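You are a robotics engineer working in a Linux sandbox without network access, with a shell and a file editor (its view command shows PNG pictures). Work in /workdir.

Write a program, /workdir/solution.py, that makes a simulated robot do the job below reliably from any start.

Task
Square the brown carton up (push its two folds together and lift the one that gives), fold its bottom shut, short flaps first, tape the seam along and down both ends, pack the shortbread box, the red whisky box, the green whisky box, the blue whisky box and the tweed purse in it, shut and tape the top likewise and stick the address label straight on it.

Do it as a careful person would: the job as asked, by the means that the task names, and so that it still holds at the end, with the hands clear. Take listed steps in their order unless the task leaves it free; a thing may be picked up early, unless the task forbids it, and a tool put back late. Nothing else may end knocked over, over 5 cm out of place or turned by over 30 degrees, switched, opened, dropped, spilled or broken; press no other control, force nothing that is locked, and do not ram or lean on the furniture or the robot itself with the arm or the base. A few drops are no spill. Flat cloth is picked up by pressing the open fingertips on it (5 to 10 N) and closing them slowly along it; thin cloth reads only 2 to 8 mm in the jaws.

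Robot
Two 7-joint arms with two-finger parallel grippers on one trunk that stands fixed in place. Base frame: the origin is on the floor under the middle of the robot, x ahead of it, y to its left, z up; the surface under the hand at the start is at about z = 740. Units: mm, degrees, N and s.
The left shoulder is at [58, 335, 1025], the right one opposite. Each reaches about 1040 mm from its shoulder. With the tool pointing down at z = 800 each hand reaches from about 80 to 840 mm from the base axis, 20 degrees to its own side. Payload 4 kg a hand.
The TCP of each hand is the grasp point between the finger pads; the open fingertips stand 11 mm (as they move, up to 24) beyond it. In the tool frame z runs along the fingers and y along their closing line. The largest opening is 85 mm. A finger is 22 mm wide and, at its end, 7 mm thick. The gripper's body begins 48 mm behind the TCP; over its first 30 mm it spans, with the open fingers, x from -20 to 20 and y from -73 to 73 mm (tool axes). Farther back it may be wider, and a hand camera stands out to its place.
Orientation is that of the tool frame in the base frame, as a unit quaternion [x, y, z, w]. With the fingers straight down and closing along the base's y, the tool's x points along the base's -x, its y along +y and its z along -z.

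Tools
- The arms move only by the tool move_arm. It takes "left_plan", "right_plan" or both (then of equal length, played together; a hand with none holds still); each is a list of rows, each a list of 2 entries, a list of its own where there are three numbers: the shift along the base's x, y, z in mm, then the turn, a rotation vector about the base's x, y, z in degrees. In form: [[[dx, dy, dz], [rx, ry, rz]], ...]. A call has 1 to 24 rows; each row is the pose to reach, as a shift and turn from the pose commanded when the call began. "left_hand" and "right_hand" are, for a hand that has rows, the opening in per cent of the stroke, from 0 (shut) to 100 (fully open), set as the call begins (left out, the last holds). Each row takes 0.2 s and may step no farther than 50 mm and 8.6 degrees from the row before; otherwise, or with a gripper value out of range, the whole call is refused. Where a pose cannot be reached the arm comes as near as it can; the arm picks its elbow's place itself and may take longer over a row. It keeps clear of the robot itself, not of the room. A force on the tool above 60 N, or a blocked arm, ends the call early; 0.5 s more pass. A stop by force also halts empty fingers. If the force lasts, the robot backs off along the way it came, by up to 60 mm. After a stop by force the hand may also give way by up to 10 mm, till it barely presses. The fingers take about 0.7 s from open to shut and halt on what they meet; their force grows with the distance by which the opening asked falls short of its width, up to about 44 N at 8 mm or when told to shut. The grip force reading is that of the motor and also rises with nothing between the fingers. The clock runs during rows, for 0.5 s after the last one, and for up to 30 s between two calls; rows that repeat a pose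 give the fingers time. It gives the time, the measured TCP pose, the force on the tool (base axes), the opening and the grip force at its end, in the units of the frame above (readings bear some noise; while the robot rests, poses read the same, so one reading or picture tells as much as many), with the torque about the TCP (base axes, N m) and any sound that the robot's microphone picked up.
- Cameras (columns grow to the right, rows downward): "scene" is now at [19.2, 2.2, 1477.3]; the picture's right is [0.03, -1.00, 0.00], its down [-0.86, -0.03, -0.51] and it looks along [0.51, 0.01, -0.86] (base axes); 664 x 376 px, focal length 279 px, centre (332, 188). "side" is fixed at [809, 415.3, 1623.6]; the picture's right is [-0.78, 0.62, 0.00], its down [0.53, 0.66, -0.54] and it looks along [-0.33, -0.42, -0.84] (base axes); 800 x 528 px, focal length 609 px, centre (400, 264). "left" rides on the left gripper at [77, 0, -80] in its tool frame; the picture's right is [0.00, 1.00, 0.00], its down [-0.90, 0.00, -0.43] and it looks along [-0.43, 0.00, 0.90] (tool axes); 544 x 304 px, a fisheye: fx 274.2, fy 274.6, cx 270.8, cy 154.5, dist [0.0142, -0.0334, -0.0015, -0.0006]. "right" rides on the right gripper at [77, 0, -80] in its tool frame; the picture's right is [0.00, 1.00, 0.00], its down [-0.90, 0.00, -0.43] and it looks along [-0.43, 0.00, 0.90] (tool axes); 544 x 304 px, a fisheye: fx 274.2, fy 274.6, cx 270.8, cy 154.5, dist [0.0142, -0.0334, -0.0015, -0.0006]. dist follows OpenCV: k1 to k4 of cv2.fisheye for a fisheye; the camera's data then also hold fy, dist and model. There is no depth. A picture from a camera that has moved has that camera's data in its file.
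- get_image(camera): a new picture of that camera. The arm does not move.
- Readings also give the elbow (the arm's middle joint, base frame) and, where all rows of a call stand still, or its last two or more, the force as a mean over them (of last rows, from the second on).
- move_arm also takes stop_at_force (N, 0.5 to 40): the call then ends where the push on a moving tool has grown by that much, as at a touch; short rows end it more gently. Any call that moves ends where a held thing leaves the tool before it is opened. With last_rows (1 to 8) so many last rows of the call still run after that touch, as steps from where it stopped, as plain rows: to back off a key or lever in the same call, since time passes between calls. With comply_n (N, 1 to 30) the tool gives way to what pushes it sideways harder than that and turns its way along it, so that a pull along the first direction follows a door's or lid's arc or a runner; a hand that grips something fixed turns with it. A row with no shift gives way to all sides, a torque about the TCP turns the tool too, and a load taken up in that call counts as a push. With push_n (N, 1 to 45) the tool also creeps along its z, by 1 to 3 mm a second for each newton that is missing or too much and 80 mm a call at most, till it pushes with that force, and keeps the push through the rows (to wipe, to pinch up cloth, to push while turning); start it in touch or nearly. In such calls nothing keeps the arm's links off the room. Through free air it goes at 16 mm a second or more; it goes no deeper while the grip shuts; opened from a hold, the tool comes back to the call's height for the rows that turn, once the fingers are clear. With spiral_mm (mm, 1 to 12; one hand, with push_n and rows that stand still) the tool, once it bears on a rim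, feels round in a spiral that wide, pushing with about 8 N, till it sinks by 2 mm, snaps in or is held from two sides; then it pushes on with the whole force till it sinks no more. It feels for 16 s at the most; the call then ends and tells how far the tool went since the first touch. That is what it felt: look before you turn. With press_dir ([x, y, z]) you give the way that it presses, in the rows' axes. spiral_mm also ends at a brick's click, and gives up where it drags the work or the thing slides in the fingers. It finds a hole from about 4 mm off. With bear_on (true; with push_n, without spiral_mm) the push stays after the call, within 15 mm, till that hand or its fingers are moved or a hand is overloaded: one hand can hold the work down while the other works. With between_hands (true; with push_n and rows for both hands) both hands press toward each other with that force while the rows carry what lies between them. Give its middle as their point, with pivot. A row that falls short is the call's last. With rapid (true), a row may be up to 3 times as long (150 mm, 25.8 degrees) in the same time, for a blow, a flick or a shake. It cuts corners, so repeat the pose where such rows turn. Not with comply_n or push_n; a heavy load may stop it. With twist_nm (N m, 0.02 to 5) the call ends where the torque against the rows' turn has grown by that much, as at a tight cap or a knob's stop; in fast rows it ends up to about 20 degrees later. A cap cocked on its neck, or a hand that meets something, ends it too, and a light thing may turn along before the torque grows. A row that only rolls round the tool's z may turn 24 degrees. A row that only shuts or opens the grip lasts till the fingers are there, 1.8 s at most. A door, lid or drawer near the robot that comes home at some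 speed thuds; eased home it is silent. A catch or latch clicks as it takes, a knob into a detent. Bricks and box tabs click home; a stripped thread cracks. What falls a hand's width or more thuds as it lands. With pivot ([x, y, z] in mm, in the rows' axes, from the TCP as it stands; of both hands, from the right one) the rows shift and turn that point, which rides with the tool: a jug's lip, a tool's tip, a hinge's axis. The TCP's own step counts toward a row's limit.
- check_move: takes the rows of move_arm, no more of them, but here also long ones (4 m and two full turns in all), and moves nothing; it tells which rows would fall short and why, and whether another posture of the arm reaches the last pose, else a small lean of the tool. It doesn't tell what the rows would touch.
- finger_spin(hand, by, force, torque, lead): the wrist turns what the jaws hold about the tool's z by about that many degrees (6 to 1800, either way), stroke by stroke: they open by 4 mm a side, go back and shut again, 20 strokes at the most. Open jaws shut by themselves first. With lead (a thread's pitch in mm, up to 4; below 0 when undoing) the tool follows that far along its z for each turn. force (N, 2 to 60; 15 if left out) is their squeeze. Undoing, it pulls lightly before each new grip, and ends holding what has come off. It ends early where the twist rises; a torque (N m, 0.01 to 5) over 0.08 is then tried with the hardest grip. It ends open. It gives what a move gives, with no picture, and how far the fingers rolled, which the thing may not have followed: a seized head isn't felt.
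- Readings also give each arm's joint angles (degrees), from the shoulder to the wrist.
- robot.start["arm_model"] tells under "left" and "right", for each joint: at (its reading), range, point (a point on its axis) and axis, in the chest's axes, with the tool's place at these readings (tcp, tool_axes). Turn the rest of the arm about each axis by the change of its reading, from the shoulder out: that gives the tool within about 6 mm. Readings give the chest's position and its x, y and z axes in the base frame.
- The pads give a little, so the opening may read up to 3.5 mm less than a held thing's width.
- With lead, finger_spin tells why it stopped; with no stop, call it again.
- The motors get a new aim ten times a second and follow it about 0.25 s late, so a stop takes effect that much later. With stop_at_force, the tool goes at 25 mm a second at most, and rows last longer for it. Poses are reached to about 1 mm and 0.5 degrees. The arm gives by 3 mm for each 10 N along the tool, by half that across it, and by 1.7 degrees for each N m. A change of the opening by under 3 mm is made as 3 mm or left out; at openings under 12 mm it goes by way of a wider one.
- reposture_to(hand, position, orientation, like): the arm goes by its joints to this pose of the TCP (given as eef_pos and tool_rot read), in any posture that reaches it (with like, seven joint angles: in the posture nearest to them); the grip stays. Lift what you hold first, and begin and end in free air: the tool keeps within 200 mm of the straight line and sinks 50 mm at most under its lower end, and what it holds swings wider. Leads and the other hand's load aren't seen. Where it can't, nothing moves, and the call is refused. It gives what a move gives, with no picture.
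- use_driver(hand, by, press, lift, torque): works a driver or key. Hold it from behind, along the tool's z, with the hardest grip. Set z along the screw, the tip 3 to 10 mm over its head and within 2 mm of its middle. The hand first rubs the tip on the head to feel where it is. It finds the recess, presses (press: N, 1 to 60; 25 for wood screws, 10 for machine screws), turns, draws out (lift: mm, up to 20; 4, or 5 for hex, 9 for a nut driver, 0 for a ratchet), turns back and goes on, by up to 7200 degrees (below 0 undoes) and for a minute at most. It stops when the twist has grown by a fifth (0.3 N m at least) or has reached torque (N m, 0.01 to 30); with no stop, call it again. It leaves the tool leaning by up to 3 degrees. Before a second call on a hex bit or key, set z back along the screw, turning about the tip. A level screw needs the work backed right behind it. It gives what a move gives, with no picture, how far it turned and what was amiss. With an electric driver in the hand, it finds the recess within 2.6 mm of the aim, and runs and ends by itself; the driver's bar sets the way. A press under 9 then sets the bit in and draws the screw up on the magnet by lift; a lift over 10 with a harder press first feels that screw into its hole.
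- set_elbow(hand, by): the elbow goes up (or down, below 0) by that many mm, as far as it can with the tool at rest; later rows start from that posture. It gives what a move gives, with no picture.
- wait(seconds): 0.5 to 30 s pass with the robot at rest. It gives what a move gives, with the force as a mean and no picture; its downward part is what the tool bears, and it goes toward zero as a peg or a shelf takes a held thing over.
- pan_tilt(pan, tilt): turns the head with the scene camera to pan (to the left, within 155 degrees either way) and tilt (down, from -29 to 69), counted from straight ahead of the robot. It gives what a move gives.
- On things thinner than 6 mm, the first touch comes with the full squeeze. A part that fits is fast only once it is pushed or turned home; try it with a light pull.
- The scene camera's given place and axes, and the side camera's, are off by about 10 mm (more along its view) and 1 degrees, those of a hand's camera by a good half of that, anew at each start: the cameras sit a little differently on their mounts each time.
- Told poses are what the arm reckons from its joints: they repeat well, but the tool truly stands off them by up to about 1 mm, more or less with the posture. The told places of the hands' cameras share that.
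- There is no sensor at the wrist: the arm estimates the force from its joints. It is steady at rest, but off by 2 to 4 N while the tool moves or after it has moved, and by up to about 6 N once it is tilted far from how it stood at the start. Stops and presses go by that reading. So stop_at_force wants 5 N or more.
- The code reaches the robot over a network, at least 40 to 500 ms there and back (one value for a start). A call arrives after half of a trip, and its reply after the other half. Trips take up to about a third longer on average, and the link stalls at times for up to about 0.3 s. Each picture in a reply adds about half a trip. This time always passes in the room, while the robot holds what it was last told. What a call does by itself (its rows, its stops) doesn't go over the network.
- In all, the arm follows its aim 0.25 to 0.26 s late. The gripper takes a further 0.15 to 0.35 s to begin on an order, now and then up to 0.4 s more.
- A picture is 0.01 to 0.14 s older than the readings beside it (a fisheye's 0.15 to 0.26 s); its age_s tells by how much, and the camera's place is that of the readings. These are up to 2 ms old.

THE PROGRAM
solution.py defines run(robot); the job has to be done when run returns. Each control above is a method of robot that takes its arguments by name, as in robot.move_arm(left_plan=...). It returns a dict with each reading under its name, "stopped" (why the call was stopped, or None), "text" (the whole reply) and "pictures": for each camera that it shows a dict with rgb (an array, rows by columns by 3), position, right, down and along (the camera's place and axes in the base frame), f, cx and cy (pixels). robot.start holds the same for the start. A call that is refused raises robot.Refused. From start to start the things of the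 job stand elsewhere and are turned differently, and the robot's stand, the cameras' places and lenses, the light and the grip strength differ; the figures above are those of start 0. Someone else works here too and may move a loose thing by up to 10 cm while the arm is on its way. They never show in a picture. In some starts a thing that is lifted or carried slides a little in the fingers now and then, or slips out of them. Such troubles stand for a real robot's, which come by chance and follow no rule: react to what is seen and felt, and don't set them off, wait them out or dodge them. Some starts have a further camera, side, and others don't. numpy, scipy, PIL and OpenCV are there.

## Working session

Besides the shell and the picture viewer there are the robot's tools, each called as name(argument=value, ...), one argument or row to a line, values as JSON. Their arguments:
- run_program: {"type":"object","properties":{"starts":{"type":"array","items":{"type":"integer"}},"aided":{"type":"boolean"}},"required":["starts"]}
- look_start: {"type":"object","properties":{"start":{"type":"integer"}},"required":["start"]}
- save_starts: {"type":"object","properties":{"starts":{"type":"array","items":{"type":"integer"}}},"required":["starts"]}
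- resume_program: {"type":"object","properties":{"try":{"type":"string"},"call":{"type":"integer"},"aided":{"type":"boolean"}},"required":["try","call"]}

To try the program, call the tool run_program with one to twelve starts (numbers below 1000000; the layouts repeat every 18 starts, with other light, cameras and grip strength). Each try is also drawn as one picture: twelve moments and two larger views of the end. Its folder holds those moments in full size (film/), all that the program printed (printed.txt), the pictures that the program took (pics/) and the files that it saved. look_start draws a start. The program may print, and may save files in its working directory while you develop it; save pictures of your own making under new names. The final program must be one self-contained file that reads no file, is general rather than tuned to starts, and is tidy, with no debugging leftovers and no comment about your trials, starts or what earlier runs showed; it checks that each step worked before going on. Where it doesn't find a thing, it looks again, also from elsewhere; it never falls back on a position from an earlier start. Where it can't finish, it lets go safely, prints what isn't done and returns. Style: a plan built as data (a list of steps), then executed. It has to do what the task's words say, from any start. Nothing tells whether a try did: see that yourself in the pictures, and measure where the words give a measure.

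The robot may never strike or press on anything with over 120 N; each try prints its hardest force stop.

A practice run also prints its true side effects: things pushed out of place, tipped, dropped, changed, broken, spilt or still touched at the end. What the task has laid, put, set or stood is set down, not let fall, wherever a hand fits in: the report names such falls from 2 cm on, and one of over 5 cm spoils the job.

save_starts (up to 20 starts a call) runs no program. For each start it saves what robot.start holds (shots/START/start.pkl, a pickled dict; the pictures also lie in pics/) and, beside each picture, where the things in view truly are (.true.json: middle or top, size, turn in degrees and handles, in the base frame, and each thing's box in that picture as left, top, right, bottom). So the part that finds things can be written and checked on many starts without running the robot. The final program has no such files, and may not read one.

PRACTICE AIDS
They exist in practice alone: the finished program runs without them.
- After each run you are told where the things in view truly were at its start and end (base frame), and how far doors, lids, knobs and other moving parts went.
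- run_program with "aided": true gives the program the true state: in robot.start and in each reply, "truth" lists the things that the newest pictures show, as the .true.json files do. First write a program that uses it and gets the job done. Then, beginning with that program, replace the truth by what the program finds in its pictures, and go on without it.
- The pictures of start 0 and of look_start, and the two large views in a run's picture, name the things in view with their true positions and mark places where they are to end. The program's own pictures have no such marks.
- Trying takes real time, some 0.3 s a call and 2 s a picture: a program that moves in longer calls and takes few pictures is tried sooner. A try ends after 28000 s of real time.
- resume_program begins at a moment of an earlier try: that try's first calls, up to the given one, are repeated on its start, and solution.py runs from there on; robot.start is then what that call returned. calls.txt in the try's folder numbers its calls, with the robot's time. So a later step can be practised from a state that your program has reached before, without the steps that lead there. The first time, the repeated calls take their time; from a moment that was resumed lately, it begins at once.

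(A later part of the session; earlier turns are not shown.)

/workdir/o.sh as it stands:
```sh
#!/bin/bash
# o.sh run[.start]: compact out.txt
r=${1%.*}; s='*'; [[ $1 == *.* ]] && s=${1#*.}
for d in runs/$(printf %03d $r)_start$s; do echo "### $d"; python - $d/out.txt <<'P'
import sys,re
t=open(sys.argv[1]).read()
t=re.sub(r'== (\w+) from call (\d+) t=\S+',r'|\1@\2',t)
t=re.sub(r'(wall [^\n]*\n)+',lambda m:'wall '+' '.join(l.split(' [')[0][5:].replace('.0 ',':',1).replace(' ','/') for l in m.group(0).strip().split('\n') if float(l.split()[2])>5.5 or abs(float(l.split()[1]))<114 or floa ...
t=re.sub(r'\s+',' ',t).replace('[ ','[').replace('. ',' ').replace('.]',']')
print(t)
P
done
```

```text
truly, at the start (base frame, mm): brown carton middle [559.0, 115.0, 742.0], turned -94.0 degrees; shortbread box middle [816.0, 100.0, 758.0], turned -112.0 degrees; brown carton inside top [515.0, 118.0, 818.0], turned -94.0 degrees; whisky box middle [459.0, 332.0, 758.0], turned -94.0 degrees; whisky box middle [529.0, 328.0, 758.0], turned -92.0 degrees; whisky box middle [668.0, 284.0, 758.0], turned 28.0 degrees; tweed purse middle [803.0, 240.0, 752.0], turned 94.0 degrees; address label middle [786.0, -260.0, 815.0], turned -94.0 degrees; white connector middle [503.0, 469.0, 748.0], turned 176.0 degrees; red connector middle [553.0, 465.0, 748.0], turned 176.0 degrees; yellow connector middle [455.0, 472.0, 748.0], turned 176.0 degrees; blue connector middle [603.0, 462.0, 748.0], turned 176.0 degrees; brown carton back bottom flap middle [461.0, -29.0, 751.0], turned to 0.0 degrees (shut 90.0, open 0.0); brown carton right bottom flap middle [463.0, -64.0, 744.0], turned to -0.0 degrees (shut 90.0, open 0.0); brown carton left bottom flap middle [477.0, 156.0, 748.0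], turned to 0.0 degrees (shut 90.0, open 0.0); brown carton left wall middle [561.0, 150.0, 748.0], turned to 2.0 degrees (shut 90.0, open 0.0)
truly, at the end (base frame, mm): shortbread box middle [487.0, 312.0, 765.0], turned 44.0 degrees; brown carton inside top [539.0, 256.0, 748.0], turned -47.0 degrees; whisky box middle [530.0, 265.0, 761.0], turned 43.0 degrees; whisky box middle [568.0, 224.0, 765.0], turned 43.0 degrees; whisky box middle [517.0, 279.0, 799.0], turned -136.0 degrees; tweed purse middle [558.0, 231.0, 795.0], turned 45.0 degrees; address label middle [515.0, 231.0, 845.0], turned 43.0 degrees; brown carton left top flap middle [492.0, 309.0, 839.0], turned to 89.8 degrees (shut 90.0, open 0.0); brown carton left wall middle [464.0, 336.0, 792.0], turned to 87.6 degrees (shut 90.0, open 0.0); brown carton back top flap middle [515.0, 225.0, 843.0], turned to 90.1 degrees (shut 90.0, open 0.0); small hoop middle [446.0, -394.0, 747.0], turned 86.0 degrees; oak stave middle [562.0, -403.0, 815.0], turned -4.0 degrees; oak stave middle [560.0, -439.0, 815.0], turned -4.0 degrees; brown carton front top flap middle [567.0, 283.0, 843.0], turned to 90.1 degrees (shut 90.0, open 0.0); oak stave middle [565.0, -366.0, 815.0], turned -4.0 degrees; oak stave middle [558.0, -476.0, 815.0], turned -4.0 degrees
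truly, parts that move: brown carton back bottom flap turns from 90 (shut) to 0 (open) degrees: 0 at the start, 0 to 90.3 on the way, 90 at the end; brown carton right bottom flap turns from 90 (shut) to 0 (open) degrees: -0 at the start, -0 to 149.4 on the way, 89.7 at the end; brown carton left bottom flap turns from 90 (shut) to 0 (open) degrees: 0 at the start, 0 to 149.3 on the way, 89.7 at the end; brown carton left wall turns from 90 (shut) to 0 (open) degrees: 2 at the start, 2 to 97.6 on the way, 87.6 at the end; brown carton back wall turns from 90 (shut) to 0 (open) degrees: 178 at the start, 45 to 178 on the way, 92.4 at the end; brown carton right wall turns from 90 (shut) to 0 (open) degrees: 2 at the start, 2 to 135 on the way, 87.6 at the end; brown carton front bottom flap turns from 90 (shut) to 0 (open) degrees: 0 at the start, 0 to 90.4 on the way, 90 at the end; brown carton back top flap turns from 90 (shut) to 0 (open) degrees: 0 at the start, -54.2 to 90.3 on the way, 90.1 at the end

start 11: the program ran to its end; ended at 1430 s after 737 calls; force stops 0; side effects: none; picture: runs/068_start11/film.png
truly, at the start (base frame, mm): brown carton middle [479.0, 141.0, 742.0], turned -90.0 degrees; shortbread box middle [685.0, 18.0, 758.0], turned -166.0 degrees; brown carton inside top [435.0, 141.0, 818.0], turned -90.0 degrees; whisky box middle [340.0, 303.0, 758.0], turned -85.0 degrees; whisky box middle [424.0, 339.0, 758.0], turned -84.0 degrees; whisky box middle [491.0, 332.0, 758.0], turned -94.0 degrees; tweed purse middle [683.0, 195.0, 752.0], turned -112.0 degrees; address label middle [739.0, -281.0, 815.0], turned -70.0 degrees; brown carton back bottom flap middle [390.0, -9.0, 751.0], turned to 0.0 degrees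 (shut 90.0, open 0.0); blue connector middle [487.0, 476.0, 748.0], turned -178.0 degrees; brown carton back wall middle [479.0, -9.0, 751.0], turned to 178.0 degrees (shut 90.0, open 0.0); red connector middle [437.0, 474.0, 748.0], turned -178.0 degrees; brown carton left top flap middle [564.0, 176.0, 748.0], turned to 0.0 degrees (shut 90.0, open 0.0); brown carton left wall middle [479.0, 176.0, 748.0], turned to 2.0 degrees (shut 90.0, open 0.0); white connector middle [387.0, 473.0, 748.0], turned -178.0 degrees; brown carton front bottom flap middle [390.0, 141.0, 742.0], turned to 0.0 degrees (shut 90.0, open 0.0)
truly, at the end (base frame, mm): address label middle [475.0, 254.0, 845.0], turned 33.0 degrees; brown carton left top flap middle [442.0, 325.0, 839.0], turned to 89.8 degrees (shut 90.0, open 0.0); brown carton left wall middle [414.0, 351.0, 792.0], turned to 87.5 degrees (shut 90.0, open 0.0); brown carton back top flap middle [467.0, 242.0, 843.0], turned to 90.1 degrees (shut 90.0, open 0.0); brown carton front top flap middle [518.0, 301.0, 843.0], turned to 90.1 degrees (shut 90.0, open 0.0); oak stave middle [526.0, -389.0, 815.0], turned 2.0 degrees; oak stave middle [527.0, -426.0, 815.0], turned 2.0 degrees; oak stave middle [525.0, -352.0, 815.0], turned 2.0 degrees; oak stave middle [528.0, -463.0, 815.0], turned 2.0 degrees; yellow connector middle [339.0, 472.0, 748.0], turned -178.0 degrees; small hoop middle [409.0, -391.0, 747.0], turned 92.0 degrees; white connector middle [387.0, 473.0, 748.0], turned -178.0 degrees; oak stave middle [529.0, -500.0, 815.0], turned 2.0 degrees; red connector middle [437.0, 474.0, 748.0], turned -178.0 degrees; marked tap stave middle [530.0, -537.0, 815.0], turned 2.0 degrees; brown carton back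 wall middle [440.0, 215.0, 792.0], turned to 92.5 degrees (shut 90.0, open 0.0)
truly, parts that move: brown carton back bottom flap turns from 90 (shut) to 0 (open) degrees: 0 at the start, 0 to 90.3 on the way, 90 at the end; brown carton back wall turns from 90 (shut) to 0 (open) degrees: 178 at the start, 45 to 178 on the way, 92.5 at the end; brown carton left top flap turns from 90 (shut) to 0 (open) degrees: 0 at the start, 0 to 95.8 on the way, 89.8 at the end; brown carton left wall turns from 90 (shut) to 0 (open) degrees: 2 at the start, 2 to 97.7 on the way, 87.5 at the end; brown carton front bottom flap turns from 90 (shut) to 0 (open) degrees: 0 at the start, -2.9 to 90.3 on the way, 90 at the end; brown carton left bottom flap turns from 90 (shut) to 0 (open) degrees: 0 at the start, 0 to 148.7 on the way, 89.7 at the end; brown carton back top flap turns from 90 (shut) to 0 (open) degrees: 0 at the start, -50.6 to 90.3 on the way, 90.1 at the end; brown carton right bottom flap turns from 90 (shut) to 0 (open) degrees: -0 at the start, -0 to 149.4 on the way, 89.9 at the end
FAILED check3

start 12: the program ran to its end; ended at 1354 s after 730 calls; force stops 0; side effects: none; picture: runs/068_start12/film.png
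truly, at the start (base frame, mm): brown carton middle [452.0, -11.0, 742.0], turned -83.0 degrees; shortbread box middle [515.0, 255.0, 758.0], turned -69.0 degrees; brown carton inside top [408.0, -17.0, 818.0], turned -83.0 degrees; whisky box middle [348.0, 138.0, 758.0], turned 10.0 degrees; whisky box middle [335.0, 237.0, 758.0], turned -129.0 degrees; whisky box middle [660.0, 213.0, 758.0], turned 98.0 degrees; tweed purse middle [670.0, 10.0, 752.0], turned 10.0 degrees; address label middle [736.0, -338.0, 815.0], turned -116.0 degrees; brown carton back top flap middle [559.0, -149.0, 751.0], turned to 0.0 degrees (shut 90.0, open 0.0); brown carton back wall middle [471.0, -160.0, 751.0], turned to 178.0 degrees (shut 90.0, open 0.0); blue connector middle [421.0, 344.0, 748.0], turned -175.0 degrees; brown carton front top flap middle [540.0, -1.0, 742.0], turned to 0.0 degrees (shut 90.0, open 0.0); brown carton back bottom flap middle [382.0, -171.0, 751.0], turned to 0.0 degrees (shut 90.0, open 0.0); brown carton left top flap middle [532.0, 34.0, 748.0], turned to 0.0 degrees (shut 90.0, open 0.0); brown carton left wall middle [448.0, 23.0, 748.0], turned to 2.0 degrees (shut 90.0, open 0.0); red connector middle [371.0, 340.0, 748.0], turned -175.0 degrees
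truly, at the end (base frame, mm): brown carton middle [420.0, 10.0, 792.0], turned 23.0 degrees; whisky box middle [438.0, -67.0, 761.0], turned -66.0 degrees; whisky box middle [420.0, -74.0, 799.0], turned 112.0 degrees; tweed purse middle [475.0, -51.0, 794.0], turned -64.0 degrees; address label middle [732.0, -338.0, 815.0], turned -119.0 degrees; oak stave middle [503.0, -481.0, 815.0], turned 5.0 degrees; white connector middle [321.0, 336.0, 748.0], turned -175.0 degrees; red connector middle [371.0, 340.0, 748.0], turned -175.0 degrees; oak stave middle [506.0, -517.0, 815.0], turned 5.0 degrees; yellow connector middle [273.0, 332.0, 748.0], turned -175.0 degrees; blue connector middle [421.0, 344.0, 748.0], turned -175.0 degrees; red tape gun middle [459.0, -356.0, 769.0], turned 5.0 degrees; oak stave middle [509.0, -554.0, 815.0], turned 5.0 degrees; small hoop middle [389.0, -525.0, 747.0], turned 95.0 degrees; oak stave middle [566.0, -475.0, 815.0], turned 5.0 degrees; oak stave middle [512.0, -591.0, 815.0], turned 5.0 degrees
truly, parts that move: brown carton back top flap turns from 90 (shut) to 0 (open) degrees: 0 at the start, -61.1 to 90.3 on the way, 52.7 at the end; brown carton back wall turns from 90 (shut) to 0 (open) degrees: 178 at the start, 45 to 178 on the way, 92.5 at the end; brown carton front top flap turns from 90 (shut) to 0 (open) degrees: 0 at the start, -51.7 to 90.3 on the way, 52.7 at the end; brown carton back bottom flap turns from 90 (shut) to 0 (open) degrees: 0 at the start, 0 to 90.3 on the way, 90 at the end; brown carton left top flap turns from 90 (shut) to 0 (open) degrees: 0 at the start, 0 to 95.9 on the way, 88.7 at the end; brown carton left wall turns from 90 (shut) to 0 (open) degrees: 2 at the start, 2 to 96.4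 on the way, 87.5 at the end; brown carton front bottom flap turns from 90 (shut) to 0 (open) degrees: 0 at the start, 0 to 90.3 on the way, 90 at the end; brown carton left bottom flap turns from 90 (shut) to 0 (open) degrees: 0 at the start, 0 to 148.2 on the way, 89.7 at the end
FAILED tape2

start 13: the program ran to its end; ended at 951 s after 492 calls; force stops 0; side effects: none; picture: runs/068_start13/film.png
truly, at the start (base frame, mm): brown carton middle [441.0, 85.0, 742.0], turned -87.0 degrees; shortbread box middle [562.0, 400.0, 758.0], turned -172.0 degrees; brown carton inside top [397.0, 83.0, 818.0], turned -87.0 degrees; whisky box middle [318.0, 290.0, 758.0], turned -88.0 degrees; whisky box middle [388.0, 293.0, 758.0], turned -86.0 degrees; whisky box middle [622.0, 166.0, 758.0], turned -57.0 degrees; tweed purse middle [494.0, 293.0, 752.0], turned -140.0 degrees; address label middle [708.0, -263.0, 815.0], turned -87.0 degrees; brown carton back top flap middle [537.0, -61.0, 751.0], turned to 0.0 degrees (shut 90.0, open 0.0); brown carton back wall middle [448.0, -65.0, 751.0], turned to 178.0 degrees (shut 90.0, open 0.0); blue connector middle [447.0, 435.0, 748.0], turned -177.0 degrees; red tape gun middle [486.0, -253.0, 769.0], turned 3.0 degrees; red connector middle [397.0, 432.0, 748.0], turned -177.0 degrees; white connector middle [347.0, 430.0, 748.0], turned -177.0 degrees; brown carton back bottom flap middle [360.0, -69.0, 751.0], turned to 0.0 degrees (shut 90.0, open 0.0); brown carton front top flap middle [530.0, 89.0, 742.0], turned to 0.0 degrees (shut 90.0, open 0.0)
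truly, at the end (base frame, mm): brown carton middle [453.0, 81.0, 792.0], turned -1.0 degrees; shortbread box middle [562.0, 400.0, 758.0], turned -172.0 degrees; brown carton inside top [452.0, 4.0, 748.0], turned -1.0 degrees; whisky box middle [318.0, 290.0, 758.0], turned -88.0 degrees; whisky box middle [387.0, 296.0, 758.0], turned -87.0 degrees; whisky box middle [631.0, 172.0, 758.0], turned -66.0 degrees; tweed purse middle [494.0, 293.0, 752.0], turned -140.0 degrees; address label middle [708.0, -263.0, 815.0], turned -87.0 degrees; oak stave middle [500.0, -392.0, 815.0], turned 3.0 degrees; oak stave middle [501.0, -429.0, 815.0], turned 3.0 degrees; oak stave middle [503.0, -466.0, 815.0], turned 3.0 degrees; white connector middle [347.0, 430.0, 748.0], turned -177.0 degrees; yellow connector middle [299.0, 428.0, 748.0], turned -177.0 degrees; oak stave middle [505.0, -503.0, 815.0], turned 3.0 degrees; small hoop middle [384.0, -433.0, 747.0], turned 93.0 degrees; red connector middle [397.0, 432.0, 748.0], turned -177.0 degrees
truly, parts that move: brown carton back top flap turns from 90 (shut) to 0 (open) degrees: 0 at the start, -51.8 to 1.4 on the way, -27.5 at the end; brown carton back wall turns from 90 (shut) to 0 (open) degrees: 178 at the start, 49.6 to 178 on the way, 92.5 at the end; brown carton back bottom flap turns from 90 (shut) to 0 (open) degrees: 0 at the start, -0.1 to 90.3 on the way, 90.2 at the end; brown carton front top flap turns from 90 (shut) to 0 (open) degrees: 0 at the start, -59.1 to 1.8 on the way, -32.1 at the end; brown carton left top flap turns from 90 (shut) to 0 (open) degrees: 0 at the start, 0 to 0.6 on the way, 0.6 at the end; brown carton left wall turns from 90 (shut) to 0 (open) degrees: 2 at the start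, 2 to 96.7 on the way, 87.5 at the end; brown carton right wall turns from 90 (shut) to 0 (open) degrees: 2 at the start, 2 to 130.4 on the way, 87.5 at the end; brown carton front bottom flap turns from 90 (shut) to 0 (open) degrees: 0 at the start, 0 to 90.3 on the way, 90.3 at the end
FAILED pack1

start 14: the program ran to its end; ended at 1289 s after 698 calls; force stops 0; side effects: none; picture: runs/068_start14/film.png
truly, at the start (base frame, mm): brown carton middle [482.0, 162.0, 742.0], turned -51.0 degrees; shortbread box middle [742.0, 459.0, 758.0], turned -78.0 degrees; brown carton inside top [447.0, 134.0, 818.0], turned -51.0 degrees; whisky box middle [373.0, 352.0, 758.0], turned 95.0 degrees; whisky box middle [511.0, 377.0, 758.0], turned -44.0 degrees; whisky box middle [647.0, 376.0, 758.0], turned -37.0 degrees; tweed purse middle [750.0, 201.0, 752.0], turned 32.0 degrees; address label middle [842.0, -158.0, 815.0], turned -102.0 degrees; blue connector middle [489.0, 526.0, 748.0], turned -174.0 degrees; red connector middle [439.0, 520.0, 748.0], turned -174.0 degrees; white connector middle [390.0, 514.0, 748.0], turned -174.0 degrees; brown carton left top flap middle [525.0, 243.0, 748.0], turned to 0.0 degrees (shut 90.0, open 0.0); brown carton back bottom flap middle [508.0, -10.0, 751.0], turned to 0.0 degrees (shut 90.0, open 0.0); yellow connector middle [342.0, 509.0, 748.0], turned -174.0 degrees; brown carton front bottom flap middle [413.0, 105.0, 742.0], turned to 0.0 degrees (shut 90.0, open 0.0); brown carton left bottom flap middle [394.0, 135.0, 748.0], turned to 0.0 degrees (shut 90.0, open 0.0)
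truly, at the end (base frame, mm): shortbread box middle [423.0, 368.0, 765.0], turned -138.0 degrees; brown carton inside top [474.0, 311.0, 748.0], turned -47.0 degrees; whisky box middle [463.0, 318.0, 761.0], turned 43.0 degrees; whisky box middle [500.0, 280.0, 765.0], turned -138.0 degrees; whisky box middle [452.0, 335.0, 799.0], turned -138.0 degrees; tweed purse middle [488.0, 286.0, 794.0], turned -137.0 degrees; address label middle [450.0, 285.0, 845.0], turned 42.0 degrees; brown carton left top flap middle [427.0, 364.0, 839.0], turned to 89.8 degrees (shut 90.0, open 0.0); brown carton back top flap middle [450.0, 280.0, 843.0], turned to 90.2 degrees (shut 90.0, open 0.0); brown carton left wall middle [400.0, 391.0, 792.0], turned to 87.5 degrees (shut 90.0, open 0.0); brown carton front top flap middle [502.0, 337.0, 843.0], turned to 90.1 degrees (shut 90.0, open 0.0); brown carton back wall middle [422.0, 255.0, 792.0], turned to 92.5 degrees (shut 90.0, open 0.0); brown carton right top flap middle [525.0, 253.0, 839.0], turned to 89.8 degrees (shut 90.0, open 0.0); brown carton left bottom flap middle [427.0, 364.0, 745.0], turned to 89.7 degrees (shut 90.0, open 0.0); yellow connector middle [342.0, 509.0, 748.0], turned -174.0 degrees; white connector middle [390.0, 514.0, 748.0], turned -174.0 degrees
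truly, parts that move: brown carton left top flap turns from 90 (shut) to 0 (open) degrees: 0 at the start, 0 to 91 on the way, 89.8 at the end; brown carton back bottom flap turns from 90 (shut) to 0 (open) degrees: 0 at the start, 0 to 90.3 on the way, 90 at the end; brown carton front bottom flap turns from 90 (shut) to 0 (open) degrees: 0 at the start, 0 to 90.3 on the way, 90 at the end; brown carton left bottom flap turns from 90 (shut) to 0 (open) degrees: 0 at the start, 0 to 147.9 on the way, 89.7 at the end; brown carton right bottom flap turns from 90 (shut) to 0 (open) degrees: -0 at the start, -0.1 to 148.5 on the way, 89.7 at the end; brown carton back wall turns from 90 (shut) to 0 (open) degrees: 178 at the start, 45.3 to 178 on the way, 92.5 at the end; brown carton back top flap turns from 90 (shut) to 0 (open) degrees: 0 at the start, -52 to 90.3 on the way, 90.2 at the end; brown carton left wall turns from 90 (shut) to 0 (open) degrees: 2 at the start, 2 to 97.5 on the way, 87.5 at the end

start 15: the program ran to its end; ended at 1341 s after 699 calls; force stops 0; side effects: none; picture: runs/068_start15/film.png
truly, at the start (base frame, mm): brown carton middle [419.0, 43.0, 742.0], turned -93.0 degrees; shortbread box middle [775.0, 290.0, 758.0], turned -63.0 degrees; brown carton inside top [375.0, 45.0, 818.0], turned -93.0 degrees; whisky box middle [402.0, 238.0, 758.0], turned -102.0 degrees; whisky box middle [466.0, 235.0, 758.0], turned -93.0 degrees; whisky box middle [562.0, 213.0, 758.0], turned -93.0 degrees; tweed purse middle [711.0, 54.0, 752.0], turned 100.0 degrees; address label middle [754.0, -369.0, 815.0], turned -119.0 degrees; brown carton back wall middle [412.0, -107.0, 751.0], turned to 178.0 degrees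 (shut 90.0, open 0.0); brown carton back top flap middle [501.0, -111.0, 751.0], turned to 0.0 degrees (shut 90.0, open 0.0); blue connector middle [550.0, 369.0, 748.0], turned 174.0 degrees; red connector middle [500.0, 375.0, 748.0], turned 174.0 degrees; brown carton back bottom flap middle [323.0, -102.0, 751.0], turned to 0.0 degrees (shut 90.0, open 0.0); white connector middle [450.0, 380.0, 748.0], turned 174.0 degrees; brown carton front top flap middle [508.0, 39.0, 742.0], turned to 0.0 degrees (shut 90.0, open 0.0); yellow connector middle [402.0, 386.0, 748.0], turned 174.0 degrees
truly, at the end (base frame, mm): brown carton middle [574.0, 220.0, 792.0], turned -47.0 degrees; shortbread box middle [465.0, 222.0, 765.0], turned -136.0 degrees; brown carton inside top [518.0, 167.0, 748.0], turned -47.0 degrees; whisky box middle [507.0, 175.0, 761.0], turned 44.0 degrees; whisky box middle [543.0, 138.0, 765.0], turned 43.0 degrees; whisky box middle [497.0, 191.0, 799.0], turned 44.0 degrees; tweed purse middle [535.0, 146.0, 794.0], turned 43.0 degrees; address label middle [493.0, 142.0, 845.0], turned 42.0 degrees; oak stave middle [472.0, -456.0, 815.0], turned -6.0 degrees; oak stave middle [467.0, -493.0, 815.0], turned -6.0 degrees; oak stave middle [463.0, -529.0, 815.0], turned -6.0 degrees; brown carton left top flap middle [471.0, 220.0, 839.0], turned to 89.8 degrees (shut 90.0, open 0.0); yellow connector middle [402.0, 386.0, 748.0], turned 174.0 degrees; oak stave middle [459.0, -566.0, 815.0], turned -6.0 degrees; oak stave middle [535.0, -463.0, 815.0], turned -6.0 degrees; small hoop middle [351.0, -478.0, 747.0], turned 84.0 degrees
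truly, parts that move: brown carton back wall turns from 90 (shut) to 0 (open) degrees: 178 at the start, 45 to 178 on the way, 92.5 at the end; brown carton back top flap turns from 90 (shut) to 0 (open) degrees: 0 at the start, -56.8 to 90.3 on the way, 90.1 at the end; brown carton back bottom flap turns from 90 (shut) to 0 (open) degrees: 0 at the start, -0.2 to 90.3 on the way, 90 at the end; brown carton front top flap turns from 90 (shut) to 0 (open) degrees: 0 at the start, -55.6 to 90.3 on the way, 90.1 at the end; brown carton left wall turns from 90 (shut) to 0 (open) degrees: 2 at the start, 2 to 96.6 on the way, 87.5 at the end; brown carton left top flap turns from 90 (shut) to 0 (open) degrees: 0 at the start, 0 to 95.7 on the way, 89.8 at the end; brown carton front bottom flap turns from 90 (shut) to 0 (open) degrees: 0 at the start, 0 to 90.3 on the way, 90 at the end; brown carton right wall turns from 90 (shut) to 0 (open) degrees: 2 at the start, 2 to 135 on the way, 87.5 at the end

start 16: the program ran to its end; ended at 1234 s after 702 calls; force stops 0; side effects: none; picture: runs/068_start16/film.png
truly, at the start (base frame, mm): brown carton middle [469.0, 168.0, 742.0], turned -86.0 degrees; shortbread box middle [665.0, 208.0, 758.0], turned 137.0 degrees; brown carton inside top [425.0, 165.0, 818.0], turned -86.0 degrees; whisky box middle [340.0, 369.0, 758.0], turned -86.0 degrees; whisky box middle [409.0, 374.0, 758.0], turned -84.0 degrees; whisky box middle [479.0, 379.0, 758.0], turned -87.0 degrees; tweed purse middle [657.0, 433.0, 752.0], turned -124.0 degrees; address label middle [745.0, -172.0, 815.0], turned -86.0 degrees; brown carton back bottom flap middle [392.0, 12.0, 751.0], turned to 0.0 degrees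 (shut 90.0, open 0.0); blue connector middle [464.0, 518.0, 748.0], turned -176.0 degrees; brown carton right bottom flap middle [398.0, -23.0, 744.0], turned to -0.0 degrees (shut 90.0, open 0.0); red connector middle [414.0, 514.0, 748.0], turned -176.0 degrees; brown carton back wall middle [480.0, 19.0, 751.0], turned to 178.0 degrees (shut 90.0, open 0.0); brown carton right wall middle [483.0, -17.0, 744.0], turned to 2.0 degrees (shut 90.0, open 0.0); white connector middle [365.0, 510.0, 748.0], turned -176.0 degrees; brown carton front bottom flap middle [380.0, 161.0, 742.0], turned to 0.0 degrees (shut 90.0, open 0.0)
truly, at the end (base frame, mm): shortbread box middle [426.0, 362.0, 765.0], turned 45.0 degrees; whisky box middle [470.0, 315.0, 761.0], turned -136.0 degrees; whisky box middle [510.0, 278.0, 765.0], turned -135.0 degrees; whisky box middle [459.0, 331.0, 799.0], turned -135.0 degrees; tweed purse middle [505.0, 285.0, 795.0], turned 44.0 degrees; address label middle [452.0, 282.0, 845.0], turned 44.0 degrees; brown carton left top flap middle [432.0, 360.0, 839.0], turned to 89.8 degrees (shut 90.0, open 0.0); brown carton back top flap middle [457.0, 277.0, 843.0], turned to 90.2 degrees (shut 90.0, open 0.0); brown carton left wall middle [404.0, 386.0, 792.0], turned to 87.5 degrees (shut 90.0, open 0.0); brown carton front top flap middle [508.0, 335.0, 843.0], turned to 90.1 degrees (shut 90.0, open 0.0); brown carton back wall middle [430.0, 250.0, 792.0], turned to 92.5 degrees (shut 90.0, open 0.0); oak stave middle [547.0, -381.0, 815.0], turned 4.0 degrees; oak stave middle [549.0, -418.0, 815.0], turned 4.0 degrees; oak stave middle [544.0, -344.0, 815.0], turned 4.0 degrees; brown carton right top flap middle [533.0, 252.0,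 839.0], turned to 89.9 degrees (shut 90.0, open 0.0); yellow connector middle [317.0, 507.0, 748.0], turned -176.0 degrees
truly, parts that move: brown carton back bottom flap turns from 90 (shut) to 0 (open) degrees: 0 at the start, -0.3 to 90.3 on the way, 90 at the end; brown carton right bottom flap turns from 90 (shut) to 0 (open) degrees: -0 at the start, -0 to 149 on the way, 89.7 at the end; brown carton back wall turns from 90 (shut) to 0 (open) degrees: 178 at the start, 45 to 178 on the way, 92.5 at the end; brown carton right wall turns from 90 (shut) to 0 (open) degrees: 2 at the start, 2 to 135 on the way, 87.5 at the end; brown carton front bottom flap turns from 90 (shut) to 0 (open) degrees: 0 at the start, 0 to 90.3 on the way, 90 at the end; brown carton back top flap turns from 90 (shut) to 0 (open) degrees: 0 at the start, -53.8 to 90.3 on the way, 90.2 at the end; brown carton left bottom flap turns from 90 (shut) to 0 (open) degrees: 0 at the start, 0 to 148.4 on the way, 89.7 at the end; brown carton left top flap turns from 90 (shut) to 0 (open) degrees: 0 at the start, 0 to 90 on the way, 89.8 at the end

start 17: the program ran to its end; ended at 1249 s after 720 calls; force stops 0; side effects: none; picture: runs/068_start17/film.png
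truly, at the start (base frame, mm): brown carton middle [436.0, 135.0, 742.0], turned -86.0 degrees; shortbread box middle [523.0, 366.0, 758.0], turned 89.0 degrees; brown carton inside top [391.0, 132.0, 818.0], turned -86.0 degrees; whisky box middle [367.0, 321.0, 758.0], turned -84.0 degrees; whisky box middle [630.0, 197.0, 758.0], turned 173.0 degrees; whisky box middle [446.0, 347.0, 758.0], turned -87.0 degrees; tweed purse middle [680.0, 380.0, 752.0], turned -28.0 degrees; address label middle [712.0, -205.0, 815.0], turned -86.0 degrees; blue connector middle [431.0, 485.0, 748.0], turned -176.0 degrees; red connector middle [382.0, 481.0, 748.0], turned -176.0 degrees; brown carton back bottom flap middle [358.0, -21.0, 751.0], turned to 0.0 degrees (shut 90.0, open 0.0); brown carton right bottom flap middle [365.0, -55.0, 744.0], turned to -0.0 degrees (shut 90.0, open 0.0); white connector middle [332.0, 478.0, 748.0], turned -176.0 degrees; brown carton back wall middle [447.0, -14.0, 751.0], turned to 178.0 degrees (shut 90.0, open 0.0); brown carton right wall middle [449.0, -49.0, 744.0], turned to 2.0 degrees (shut 90.0, open 0.0); line chart middle [719.0, 753.0, 873.0], turned -86.0 degrees
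truly, at the end (base frame, mm): shortbread box middle [431.0, 332.0, 765.0], turned -138.0 degrees; brown carton inside top [483.0, 276.0, 748.0], turned -47.0 degrees; whisky box middle [474.0, 285.0, 761.0], turned -137.0 degrees; whisky box middle [510.0, 246.0, 765.0], turned 43.0 degrees; whisky box middle [461.0, 300.0, 799.0], turned -137.0 degrees; tweed purse middle [500.0, 257.0, 794.0], turned -138.0 degrees; address label middle [459.0, 248.0, 845.0], turned 42.0 degrees; brown carton left top flap middle [436.0, 328.0, 839.0], turned to 89.8 degrees (shut 90.0, open 0.0); brown carton left wall middle [409.0, 355.0, 792.0], turned to 87.4 degrees (shut 90.0, open 0.0); brown carton back top flap middle [459.0, 245.0, 843.0], turned to 90.1 degrees (shut 90.0, open 0.0); brown carton front top flap middle [511.0, 302.0, 843.0], turned to 90.1 degrees (shut 90.0, open 0.0); oak stave middle [510.0, -377.0, 815.0], turned 4.0 degrees; oak stave middle [512.0, -414.0, 815.0], turned 4.0 degrees; oak stave middle [507.0, -340.0, 815.0], turned 4.0 degrees; oak stave middle [515.0, -451.0, 815.0], turned 4.0 degrees; oak stave middle [518.0, -488.0, 815.0], turned 4.0 degrees
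truly, parts that move: brown carton back bottom flap turns from 90 (shut) to 0 (open) degrees: 0 at the start, 0 to 90.3 on the way, 90 at the end; brown carton right bottom flap turns from 90 (shut) to 0 (open) degrees: -0 at the start, -0 to 149.2 on the way, 89.7 at the end; brown carton back wall turns from 90 (shut) to 0 (open) degrees: 178 at the start, 45 to 178 on the way, 92.6 at the end; brown carton right wall turns from 90 (shut) to 0 (open) degrees: 2 at the start, 2 to 135 on the way, 87.4 at the end; brown carton front bottom flap turns from 90 (shut) to 0 (open) degrees: 0 at the start, 0 to 90.3 on the way, 90 at the end; brown carton left bottom flap turns from 90 (shut) to 0 (open) degrees: 0 at the start, 0 to 148.6 on the way, 89.7 at the end; brown carton left wall turns from 90 (shut) to 0 (open) degrees: 2 at the start, 2 to 96.7 on the way, 87.4 at the end; brown carton back top flap turns from 90 (shut) to 0 (open) degrees: 0 at the start, -44.8 to 90.3 on the way, 90.1 at the end
```

```bash
cd /workdir; ./o.sh 68 | sed -E 's/grip [0-9. ]+//g; s/flaps \[[0-9 ]+\] //g; s/\|[a-z0-9]+@[0-9]+ \|/|/g; s/\|[a-z0-9]+@[0-9]+ \|/|/g' | cut -c1-1900
```

```text
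### runs/068_start11
 |square@36 [87 carton 91% by 3,-30,0 err 2,2,1] |lengthwise@140 place (155, -55, 20) 22 |tape1@197 held -2,-0,-4d 63% held -3,-0,-2d 87% wall 113:6.3/0.7 -116:5.8/0.7 [-115.9 -46.2] [0.5 -2.1 -3.5] 24.1 tape [16 16 16 22 21 23 22 22 23 22 22 22 22 22 22 22] [6.2 5.6 5.4] |pack1@337 shortbread 73 |pack2@367 red 78 |pack3@397 green 56 |pack4@426 blue 90 |pack5@456 tweed 90 |place2@515 place (175, -5, 12) 22 |tape2@534 held -1,-1,-1d 59% held -1,-1,-1d 82% wall 119:7.0/0.0 -122:6.7/0.0 [-126 -47.5] [3.2 -0.5 -4.4] 22.4 tape [13 13 15 21 21 21 21 22 22 21 22 21 22 22 22 23] [12.6 12 11.6] |check3@700 [706 label 78% by 7,7,-11 err 1,0,0] label [-0.2 -24.8 0 ] -11.450731116225597 !! 706 ['check_label:972'] check3: the label is not straight [714 label 78% by 7,7,-11 err 0,0,0] label [-0.3 -24.9 0 ] -11.403959382078597 !! 714 ['check_label:972'] check3: the label is not straight [722 label 78% by 7,7,-11 err 0,0,0] label [-0.2 -24.8 0 ] -11.459867137195943 !! 722 ['check_label:972'] check3: the label is not straight [730 label 78% by 7,7,-11 err 0,0,0] label [-0.2 -24.8 0 ] -11.412969083264443 !! 730 ['check_label:972'] check3: the label is not straight 
### runs/068_start12
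 |short1@108 |lengthwise@143 place (155, 55, 20) 21 |long1@182 [185 carton 93% by 0,0,0 err -4,-4,0] |tape1@199 !! 215 ['tape_ready:1458', 'travel:427'] tape1: stopped (right hand): the held thing left the tool; the commanded pose is now the measured one [236 tape gun 71% by -108,315,74 err 0,0,0] [244 tape gun 68% by -1,-1,0 err -48,-1,5] !! 249 ['take_gun:1370', 'tip_gun:1356'] tape1: the right hand fell short [283 carton 93% by -11,25,6 err 1,-1,0] held 2,1,-0d 66% held -1,1,-0d 70% wall 119:7.3/0.0 -119:7.4/0.0 [-123.1 -46.6] [-5.7 -3 -1.2] 22.5 tape [11 12 13 20 20 21 21 21 22 21 22 22 22 22 22 22] [10.2 10.1 8.8] |pack1@408 shortbread 64 |pack2@440 [446 red whisky box 90% by -2,16,-1 err 0,1,1] red 79 |pack3@471 green 64 |pack4@500 blue 99 |pack5@530 tweed 98 |place2@590 place (175, 5, 12) 22 |tape2@609 held 4,0,1d 60% held -1,0,0d 83% wall 116:6.2/0.8 -122:4.4/0.8 [-124.5 -41.8] [-5.5 -3.9 -0.7] 23.2 [678 carton 80% by 31,2,6 err -2,0,0] tape [9 2 -0 0 0 0 0 0 1 0 -0 0 0 2 0 0] [0.7 10 11.8] !! 687 ['check_tape:955'] tape2: the tape does not cover the seam and both ends !! 704 ['tape_ready:1458', 'travel:429'] tape2: the right arm finds no way !! 709 ['tape_ready:1458', 'travel:429'] tape2: the right arm finds no way !! 714 ['tape_ready:1458', 'travel:429'] tape2: the right arm finds no way 
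### runs/068_start13
 |survey@0 !! 34 ['survey:901', 'park:442'] survey: stopped (right hand): the arm was blocked (hand on something outside); the commanded pose is now the measured one !! 37 ['survey:886', 'park:442'] survey: stopped (right hand): the arm was blocked (hand on something outside); the commanded pose is now the measured one !! 88 ['survey:910', 'first_sight:864'] survey: the shortbread box is not to be seen |square@128 [180 carton 94% by -2,-6,2 err 0,-9,0] |short1@198 [201 carton 93% by -1,-2,1 err -1,6,1] |lengthwise@232 place (155, -30, 20) 22 |long1@272 [275 carton 85% by 5,1,-2 err -5,-4,0] |tape1@289 held -4,-2,-0d 59% held -4,-2,-1d 69% wall 113:3.4/0.8 -119:7.2/0.4 [-122.4 -48.4] [-3.3 -4.3 -4.3] 22.4 tape [14 15 15 22 22 22 21 21 22 21 21 22 22 22 22 25] [8.8 9 7.7] |pack1@428 !! 442 ['take_thing:1548', 'move:313'] pack1: the left hand fell short !! 456 ['take_thing:1548', 'move:313'] pack1: the left hand fell short !! 470 ['take_thing:1548', 'move:313'] pack1: the left hand fell short !! 484 ['take_thing:1548', 'move:313'] pack1: the left hand fell short 
### runs/068_start14
 |square@41 [91 carton 85% by 3,-4,1 err 2,-5,0] |lengthwise@145 place (135, 65, 5) 19 |tape1@200 held -0,0,-0d 84% held -0,-0,0d 87% wall 119:8.0/0.0 -119:6.9/0.0 [-124.2 -47.1] [-9.5 -5.2 -2.2] 22.0 tape [19 21 22 18 18 18 19 19 19 19 19 19 20 20 19 21] [9.3 8.4 7.4] |pack1@334 shortbread 46 |pack2@366 red 75 |pack3@397 green 46 |pack4@426 blue 85 |pack5@457 [463 tweed purse 76% by -3,-6,4 err 4,-3,2] [472 tweed purse 71% by -6,1,-6 err -3,-2,-4] tweed 84 |place2@516 place (135, 90, -3) 18 |tape2@534 held -1,-0,0d 86% held -1,0,0d 88% wall 119:8.6/0.0 -119:6.9/0.0 [-124.5 -49.3] [-6.4 -3.9 -2.9] 22.0 tape [18 20 20 18 19 19 19 19 20 20 20 21 21 21 22 22] [11.1 10 9.3] |check3@689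 [697 label 59% by 0,0,1 err 1,-1,2] label [1.5 -34.2 0 ] 1.099857131832664 |END@697 
### runs/068_start15
 |short1@111 |lengthwise@144 place (155, 65, 20) 19 |tape1@201 held -3,-1,-0d 67% held -3,-2,0d 91% wall 113:5.0/0.4 -119:6.7/0.0 [-122.5 -46.8] [-4.9 -3.2 -0.4] 22.2 tape [19 20 20 21 21 21 21 21 22 21 21 22 22 22 22 23] [8.2 8.2 7.7] |pack1@338 [344 shortbread box 84% by -3,0,-8 err -2,-2,-9] shortbread 54 |pack2@368 red 77 |pack3@400 green 55 |pack4@430 blue 93 |pack5@461 tweed 96 |place2@519 place (175, 90, 12) 22 |tape2@538 held -4,-2,-0d 69% held -4,-3,-0d 71% wall 113:5.3/0.8 -119:5.9/0.4 [-123 -50] [-4.6 -2.4 -0.7] 22.2 tape [13 14 14 21 21 21 21 21 21 21 21 21 22 22 22 23] [13 12.1 11.9] |label@635 [638 label 69% by -1,0,0 err -5,-1,0] |check3@690 label [-1 -35.3 0 ] -1.047904676441135 |END@699 
### runs/068_start16
 |square@40 [88 carton 93% by -1,-26,0 err 1,2,0] |lengthwise@141 place (175, -55, 12) 20 [164 carton 94% by 0,-1,-2 err 5,2,0] |long1@182 [185 carton 88% by -2,1,1 err -4,-2,0] |tape1@199 held -2,-1,-2d 66% held -2,-0,-1d 90% wall 113:4.6/0.9 -122:5.8/0.0 [-124.8 -46.6] [-5.6 -3.3 -2.6] 22.5 tape [18 19 20 20 20 21 21 22 22 22 22 21 22 23 22 25] [8.8 8 7.5] |pack1@333 shortbread 69 |pack2@363 red 86 |pack3@393 green 55 |pack4@423 blue 90 |pack5@452 [458 tweed purse 84% by 1,1,0 err 3,3,-2] tweed 94 |place2@508 place (135, 65, 4) 19 |tape2@527 held -3,-1,-2d 85% held -3,-1,-2d 81% wall 116:6.2/0.6 -116:5.3/0.9 [-118.5 -49.6] [-6 -1.1 -3.8] 23.1 tape [19 19 19 19 20 20 20 21 21 21 21 22 21 22 21 27] [10.7 10.2 9.3] |check3@693 label [-4.2 -38.3 0 ] -0.11514394125435956 |END@702 
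### runs/068_start17
 |short1@109 |lengthwise@143 place (155, -55, 20) 22 |long1@184 [187 carton 93% by 4,0,0 err -3,-5,0] |tape1@202 [219 carton 90% by 6,-13,0 err 1,-1,0] held -1,-0,1d 53% held -2,-0,1d 82% wall 119:5.6/0.0 -119:6.6/0.0 [-123.5 -48.5] [-5.5 -2.7 -0.6] 22.1 tape [12 12 13 22 22 21 21 22 22 21 21 22 22 21 22 23] [10.5 9.9 9.1] |pack1@337 [340 carton 94% by 0,-18,0 err 0,0,0] shortbread 50 |pack2@369 [375 red whisky box 86% by 1,19,-3 err 0,-1,0] red 63 |pack3@399 green 54 |pack4@428 blue 86 |pack5@457 tweed 83 |place2@516 place (135, -5, 20) 22 |tape2@535 held -2,-1,0d 61% held -3,-1,-0d 73% wall 119:6.2/0.0 -119:7.2/0.0 [-123.7 -51.1] [-6.6 -2.7 -2.5] 22.1 tape [8 7 9 21 20 20 20 20 20 20 21 21 21 21 21 21] [10.9 10.4 8.9] |check3@711 label [0.8 -36.7 0 ] -0.6873093827954904 |END@720 
### runs/068_start2
 |short1@112 |lengthwise@146 place (135, 55, 5) 18 |long1@183 [186 carton 93% by -4,2,-1 err -6,1,0] |tape1@201 held -5,-1,-0d 88% held -5,-1,-0d 90% wall -119:5.6/0.4 [-123.4 -43.7] [-10 -2.7 -3 ] 22.4 tape [19 20 22 20 20 21 21 21 21 21 21 21 21 22 22 22] [6.5 6.1 5.3] |pack1@333 shortbread 69 |pack2@363 red 79 |pack3@393 green 43 |pack4@422 blue 91 |pack5@453 tweed 96 |place2@509 place (135, 55, 5) 18 |tape2@529 held -4,-0,-0d 86% held -5,-0,-0d 90% wall 116:5.7/0.0 -113:6.0/0.4 [-116.8 -53.2] [-10.5 -2.7 -3.2] 22.8 tape [19 20 21 20 20 20 21 21 21 21 21 21 21 21 21 23] [9.5 8.4 7.6] |label@626 !! 651 ['take_label:1601', 'move:313'] label: stopped in row 11 (right hand): the arm was blocked (hand on something outside); the commanded pose is now the measured one [670 label 23% by 78,129,10 err 547,387,-55] !! 670 ['take_label:1588', 'find_label:823'] label: the left arm finds no way [687 label 26% by 120,138,-5 err 589,396,-72] !! 687 ['take_label:1588',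 'find_label:823'] label: the left arm finds no way [704 label 22% by 79,129,10 err 548,387,-58] !! 704 ['take_label:1588', 'find_label:823'] label: the left arm finds no way 
### runs/068_start3
 |short1@107 |lengthwise@142 place (135, 90, 12) 24 |tape1@197 held -3,5,-1d 62% held -7,7,0d 81% wall 116:6.5/0.0 -116:6.7/0.0 [-120.6 -49.9] [-5.9 -0.8 -0.5] 22.0 tape [22 22 22 21 22 22 22 22 22 22 22 23 23 22 23 24] [8.8 8.1 5 ] |pack1@330 shortbread 72 |pack2@362 [368 red whisky box 86% by 1,22,14 err -1,0,1] red 80 |pack3@392 green 46 |pack4@422 blue 94 |pack5@454 [460 tweed purse 76% by 2,-1,0 err 4,3,-7] tweed 98 |place2@514 place (175, 115, -3) 25 |tape2@532 held -5,2,-0d 82% held -6,2,-1d 75% wall 113:8.9/1.2 -113:6.2/0.0 [-119.1 -54.1] [-9.6 1.4 0.5] 22.0 tape [17 18 18 21 22 22 22 22 22 22 21 22 22 22 22 24] [10.6 9.9 9.7] |check3@701 label [-1.2 -35 0 ] -1.043639084701681 |END@710 
### runs/068_start4
 |square@44 [61 flat carton 94% by 6,-10,9 err -1,0,1] |lengthwise@171 place (155, 65, 4) 18 [192 carton 95% by 0,-1,-2 err 4,4,0] |long1@207 [210 carton 93% by -5,2,-1 err -5,0,1] |tape1@224 held -1,0,1d 89% held -1,0,1d 90% wall 119:5.6/0.0 -116:6.6/0.0 [-121.2 -47.5] [-9.3 -0.3 3.5] 22.1 tape [19 20 21 21 20 21 21 21 21 21 21 21 21 22 22 23] [6.3 6.1 5.4] |upright@323 [326 carton 71% by 0,-5,0 err 1,-4,0] |pack1@361 [367 shortbread box 74% by 4,4,2 err 3,6,2] shortbread 67 |pack2@392 red 75 |pack3@422 green 60 |pack4@451 blue 93 |pack5@480 [486 tweed purse 82% by -1,2,0 err 0,5,0] tweed 98 |place2@539 place (155, 65, 4) 18 |tape2@558 held -2,-0,1d 90% held -1,-0,0d 91% wall 116:7.5/0.0 -119:8.2/0.0 [-123.8 -48.8] [-8.2 0.5 2.6] 22.1 tape [14 15 16 20 20 20 21 21 21 21 21 21 22 22 22 23] [9.8 9 8.7] |label@656 !! 680 ['take_label:1601', 'move:313'] label: stopped in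 row 11 (right hand): the arm was blocked (hand on something outside); the commanded pose is now the measured one [686 label 17% by 7,122,35 err 29,127,38] !! 686 ['take_label:1588', 'find_label:823'] label: stopped (right hand): the arm was blocked (hand on something outside); the commanded pose is now the measured one [705 label 30% by -45,127,55 err 406,372,-9] !! 705 ['take_label:1588', 'find_label:823'] label: the left arm finds no way [722 label 32% by -45,126,54 err 405,370,-10] !! 722 ['take_label:1588', 'find_label:823'] label: the left arm finds no way 
### runs/068_start9
 |short1@107 |lengthwise@141 place (135, 30, 12) 21 [162 carton 95% by 0,-1,-2 err 5,3,1] |long1@177 [180 carton 90% by 6,3,-2 err -5,-1,0] |tape1@194 held -4,-1,-4d 69% held -5,-1,-4d 66% wall 119:6.2/0.0 -119:7.0/0.0 [-121.3 -46.7] [-4.6 0.2 -2.1] 22.0 tape [21 22 23 21 21 21 21 21 22 21 21 21 22 21 22 22] [8 7.8 7.1] |pack1@333 shortbread 64 |pack2@363 red 80 |pack3@395 green 51 |pack4@425 blue 89 |pack5@455 [468 tweed purse 90% by 7,1,4 err 10,3,1] tweed 94 |place2@517 place (135, 65, 5) 21 |tape2@536 held -2,-1,0d 83% held -2,-1,0d 82% wall 116:7.4/0.0 -119:7.1/0.0 [-123.8 -50.7] [-5.9 -0.4 -2.2] 22.0 tape [20 19 20 20 21 20 21 21 21 21 21 21 22 22 22 28] [8.2 7.4 6.7] |check3@697 label [-2 -35.4 0 ] -0.4503799820562904 |END@705 
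```

```bash
cd /workdir && cat lg.sh; ./lg.sh 68.2 626 653 230 | grep -v '^ *fit' | tail -22;  ./lg.sh 68.4 664 684 230 | grep -v '^ *fit'
```

```text
#!/bin/bash
# lg.sh run[.start] from_call to_call [width] [goods]
r=${1%.*}; s='*'; [[ $1 == *.* ]] && s=${1#*.}
if [ -z "$5" ]; then f='s/ [swt]\[[^ ]*//g; s/ [BFLR][bt]-?[0-9]+//g; s/ [BR]w[0-9]+//g'; elif [ $5 = g ]; then f='s/ G\[[^ ]*//g; s/ [BFLR][btw]-?[0-9]+//g'; else f='s/ [swtG]\[[^ ]*//g'; fi
awk -v a=$2 -v b=$3 '$1>=a && $1<=b && $1 ~ /^[0-9]+$/' runs/$(printf %03d $r)_start$s/log.txt | sed -E "s/ q .*//; $f" | cut -c1-${4:-170}
626 l583,436,848 F1,-1,0 w85 r395,248,844 F-1,0,0 w85 C[543,396,792]y-47t90 
630 l437,405,1090 F0,1,0 w85 r395,249,844 F-2,0,0 w85 C[543,396,792]y-47t90 
631 l330,400,1080 F1,1,1 w85 r395,249,844 F-2,0,0 w85 C[543,396,792]y-47t90 
632 l330,400,1080 F0,1,0 w85 r347,155,1046 F-4,1,1 w85 C[543,396,792]y-47t90 Lw88 
633 l330,400,1080 F0,1,1 w85 r330,-400,1080 F1,0,-1 w85 C[543,396,792]y-47t90 Lw88 
640 l330,400,1080 F0,1,1 w85 r330,-400,1080 F1,0,-1 w24 Lw88 
641 l330,400,1080 F1,1,1 w85 r663,37,1068 F-2,-2,-1 w24 G[517,-139,769]y3t0 Lw88 
642 l330,400,1080 F0,2,1 w85 r810,21,921 F3,-4,-1 w24 G[517,-139,769]y3t0 Lw88 
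643 l330,400,1080 F1,2,1 w85 r673,-82,891 F6,-6,-2 w24 G[517,-139,769]y3t0 
647 l330,400,1080 F1,1,2 w85 r678,-89,822 F5,-7,-2 w24 G[517,-139,769]y3t0 
648 l330,400,1080 F1,1,1 w85 r712,-119,818 F5,-6,-1 w24 G[517,-139,769]y3t0 
649 l331,400,1080 F1,2,1 w85 r712,-119,817 F6,-5,-4 w3 G[517,-139,769]y3t0 
650 l331,400,1080 F1,1,1 w85 r711,-119,828 F3,-5,-9 w3 G[517,-139,769]y3t0 ['stopped in row 4 (right hand): the held thing left the tool']
651 l331,400,1080 F1,2,1 w85 r703,-125,851 F1,-4,-11 w5 G[517,-139,769]y3t0 ['stopped in row 11 (right hand): the arm was blocked (hand on something outside)']
652 l331,400,1080 F0,2,1 w85 r704,-125,851 F2,-4,-12 w5 G[517,-139,769]y3t0 
653 l330,400,1080 F0,1,1 w85 r705,-126,998 F6,-6,-2 w0 G[517,-139,769]y3t0 
670 l330,400,1080 F1,-1,0 w85 r330,-400,1080 F1,-1,0 w25 C[537,386,792]y-47t90 Lw88 
671 l330,400,1080 F1,0,-1 w85 r676,-256,994 F1,2,-2 w25 C[537,386,792]y-47t90 
672 l330,400,1080 F2,-1,-2 w85 r660,-118,891 F4,3,-2 w25 C[537,386,792]y-47t90 G[425,-116,769]y3t0 
676 l330,400,1080 F1,-1,-2 w85 r666,-120,822 F4,2,0 w25 C[537,386,792]y-47t90 G[425,-116,769]y3t0 
677 l330,400,1080 F1,-1,-2 w85 r703,-146,816 F3,4,0 w24 C[537,386,792]y-47t90 G[425,-116,769]y3t0 
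678 l330,400,1080 F2,-1,-2 w85 r703,-146,816 F4,2,-2 w4 C[537,386,792]y-47t90 G[425,-116,769]y3t0 
679 l330,400,1080 F1,-1,-2 w85 r701,-147,827 F0,4,-9 w4 C[537,386,792]y-47t90 G[425,-116,769]y3t0 ['stopped in row 4 (right hand): the held thing left the tool']
680 l330,400,1080 F1,-1,-1 w85 r697,-146,853 F-2,5,-11 w4 C[537,386,792]y-47t90 ['stopped in row 11 (right hand): the arm was blocked (hand on something outside)']
681 l330,400,1080 F1,-1,-1 w85 r697,-147,853 F-2,4,-11 w4 C[537,386,792]y-47t90 
682 l330,400,1080 F0,0,-1 w85 r687,-152,870 F-3,3,-9 w4 C[537,386,792]y-47t90 ['stopped in row 10 (right hand): the arm was blocked (hand on something outside)']
```

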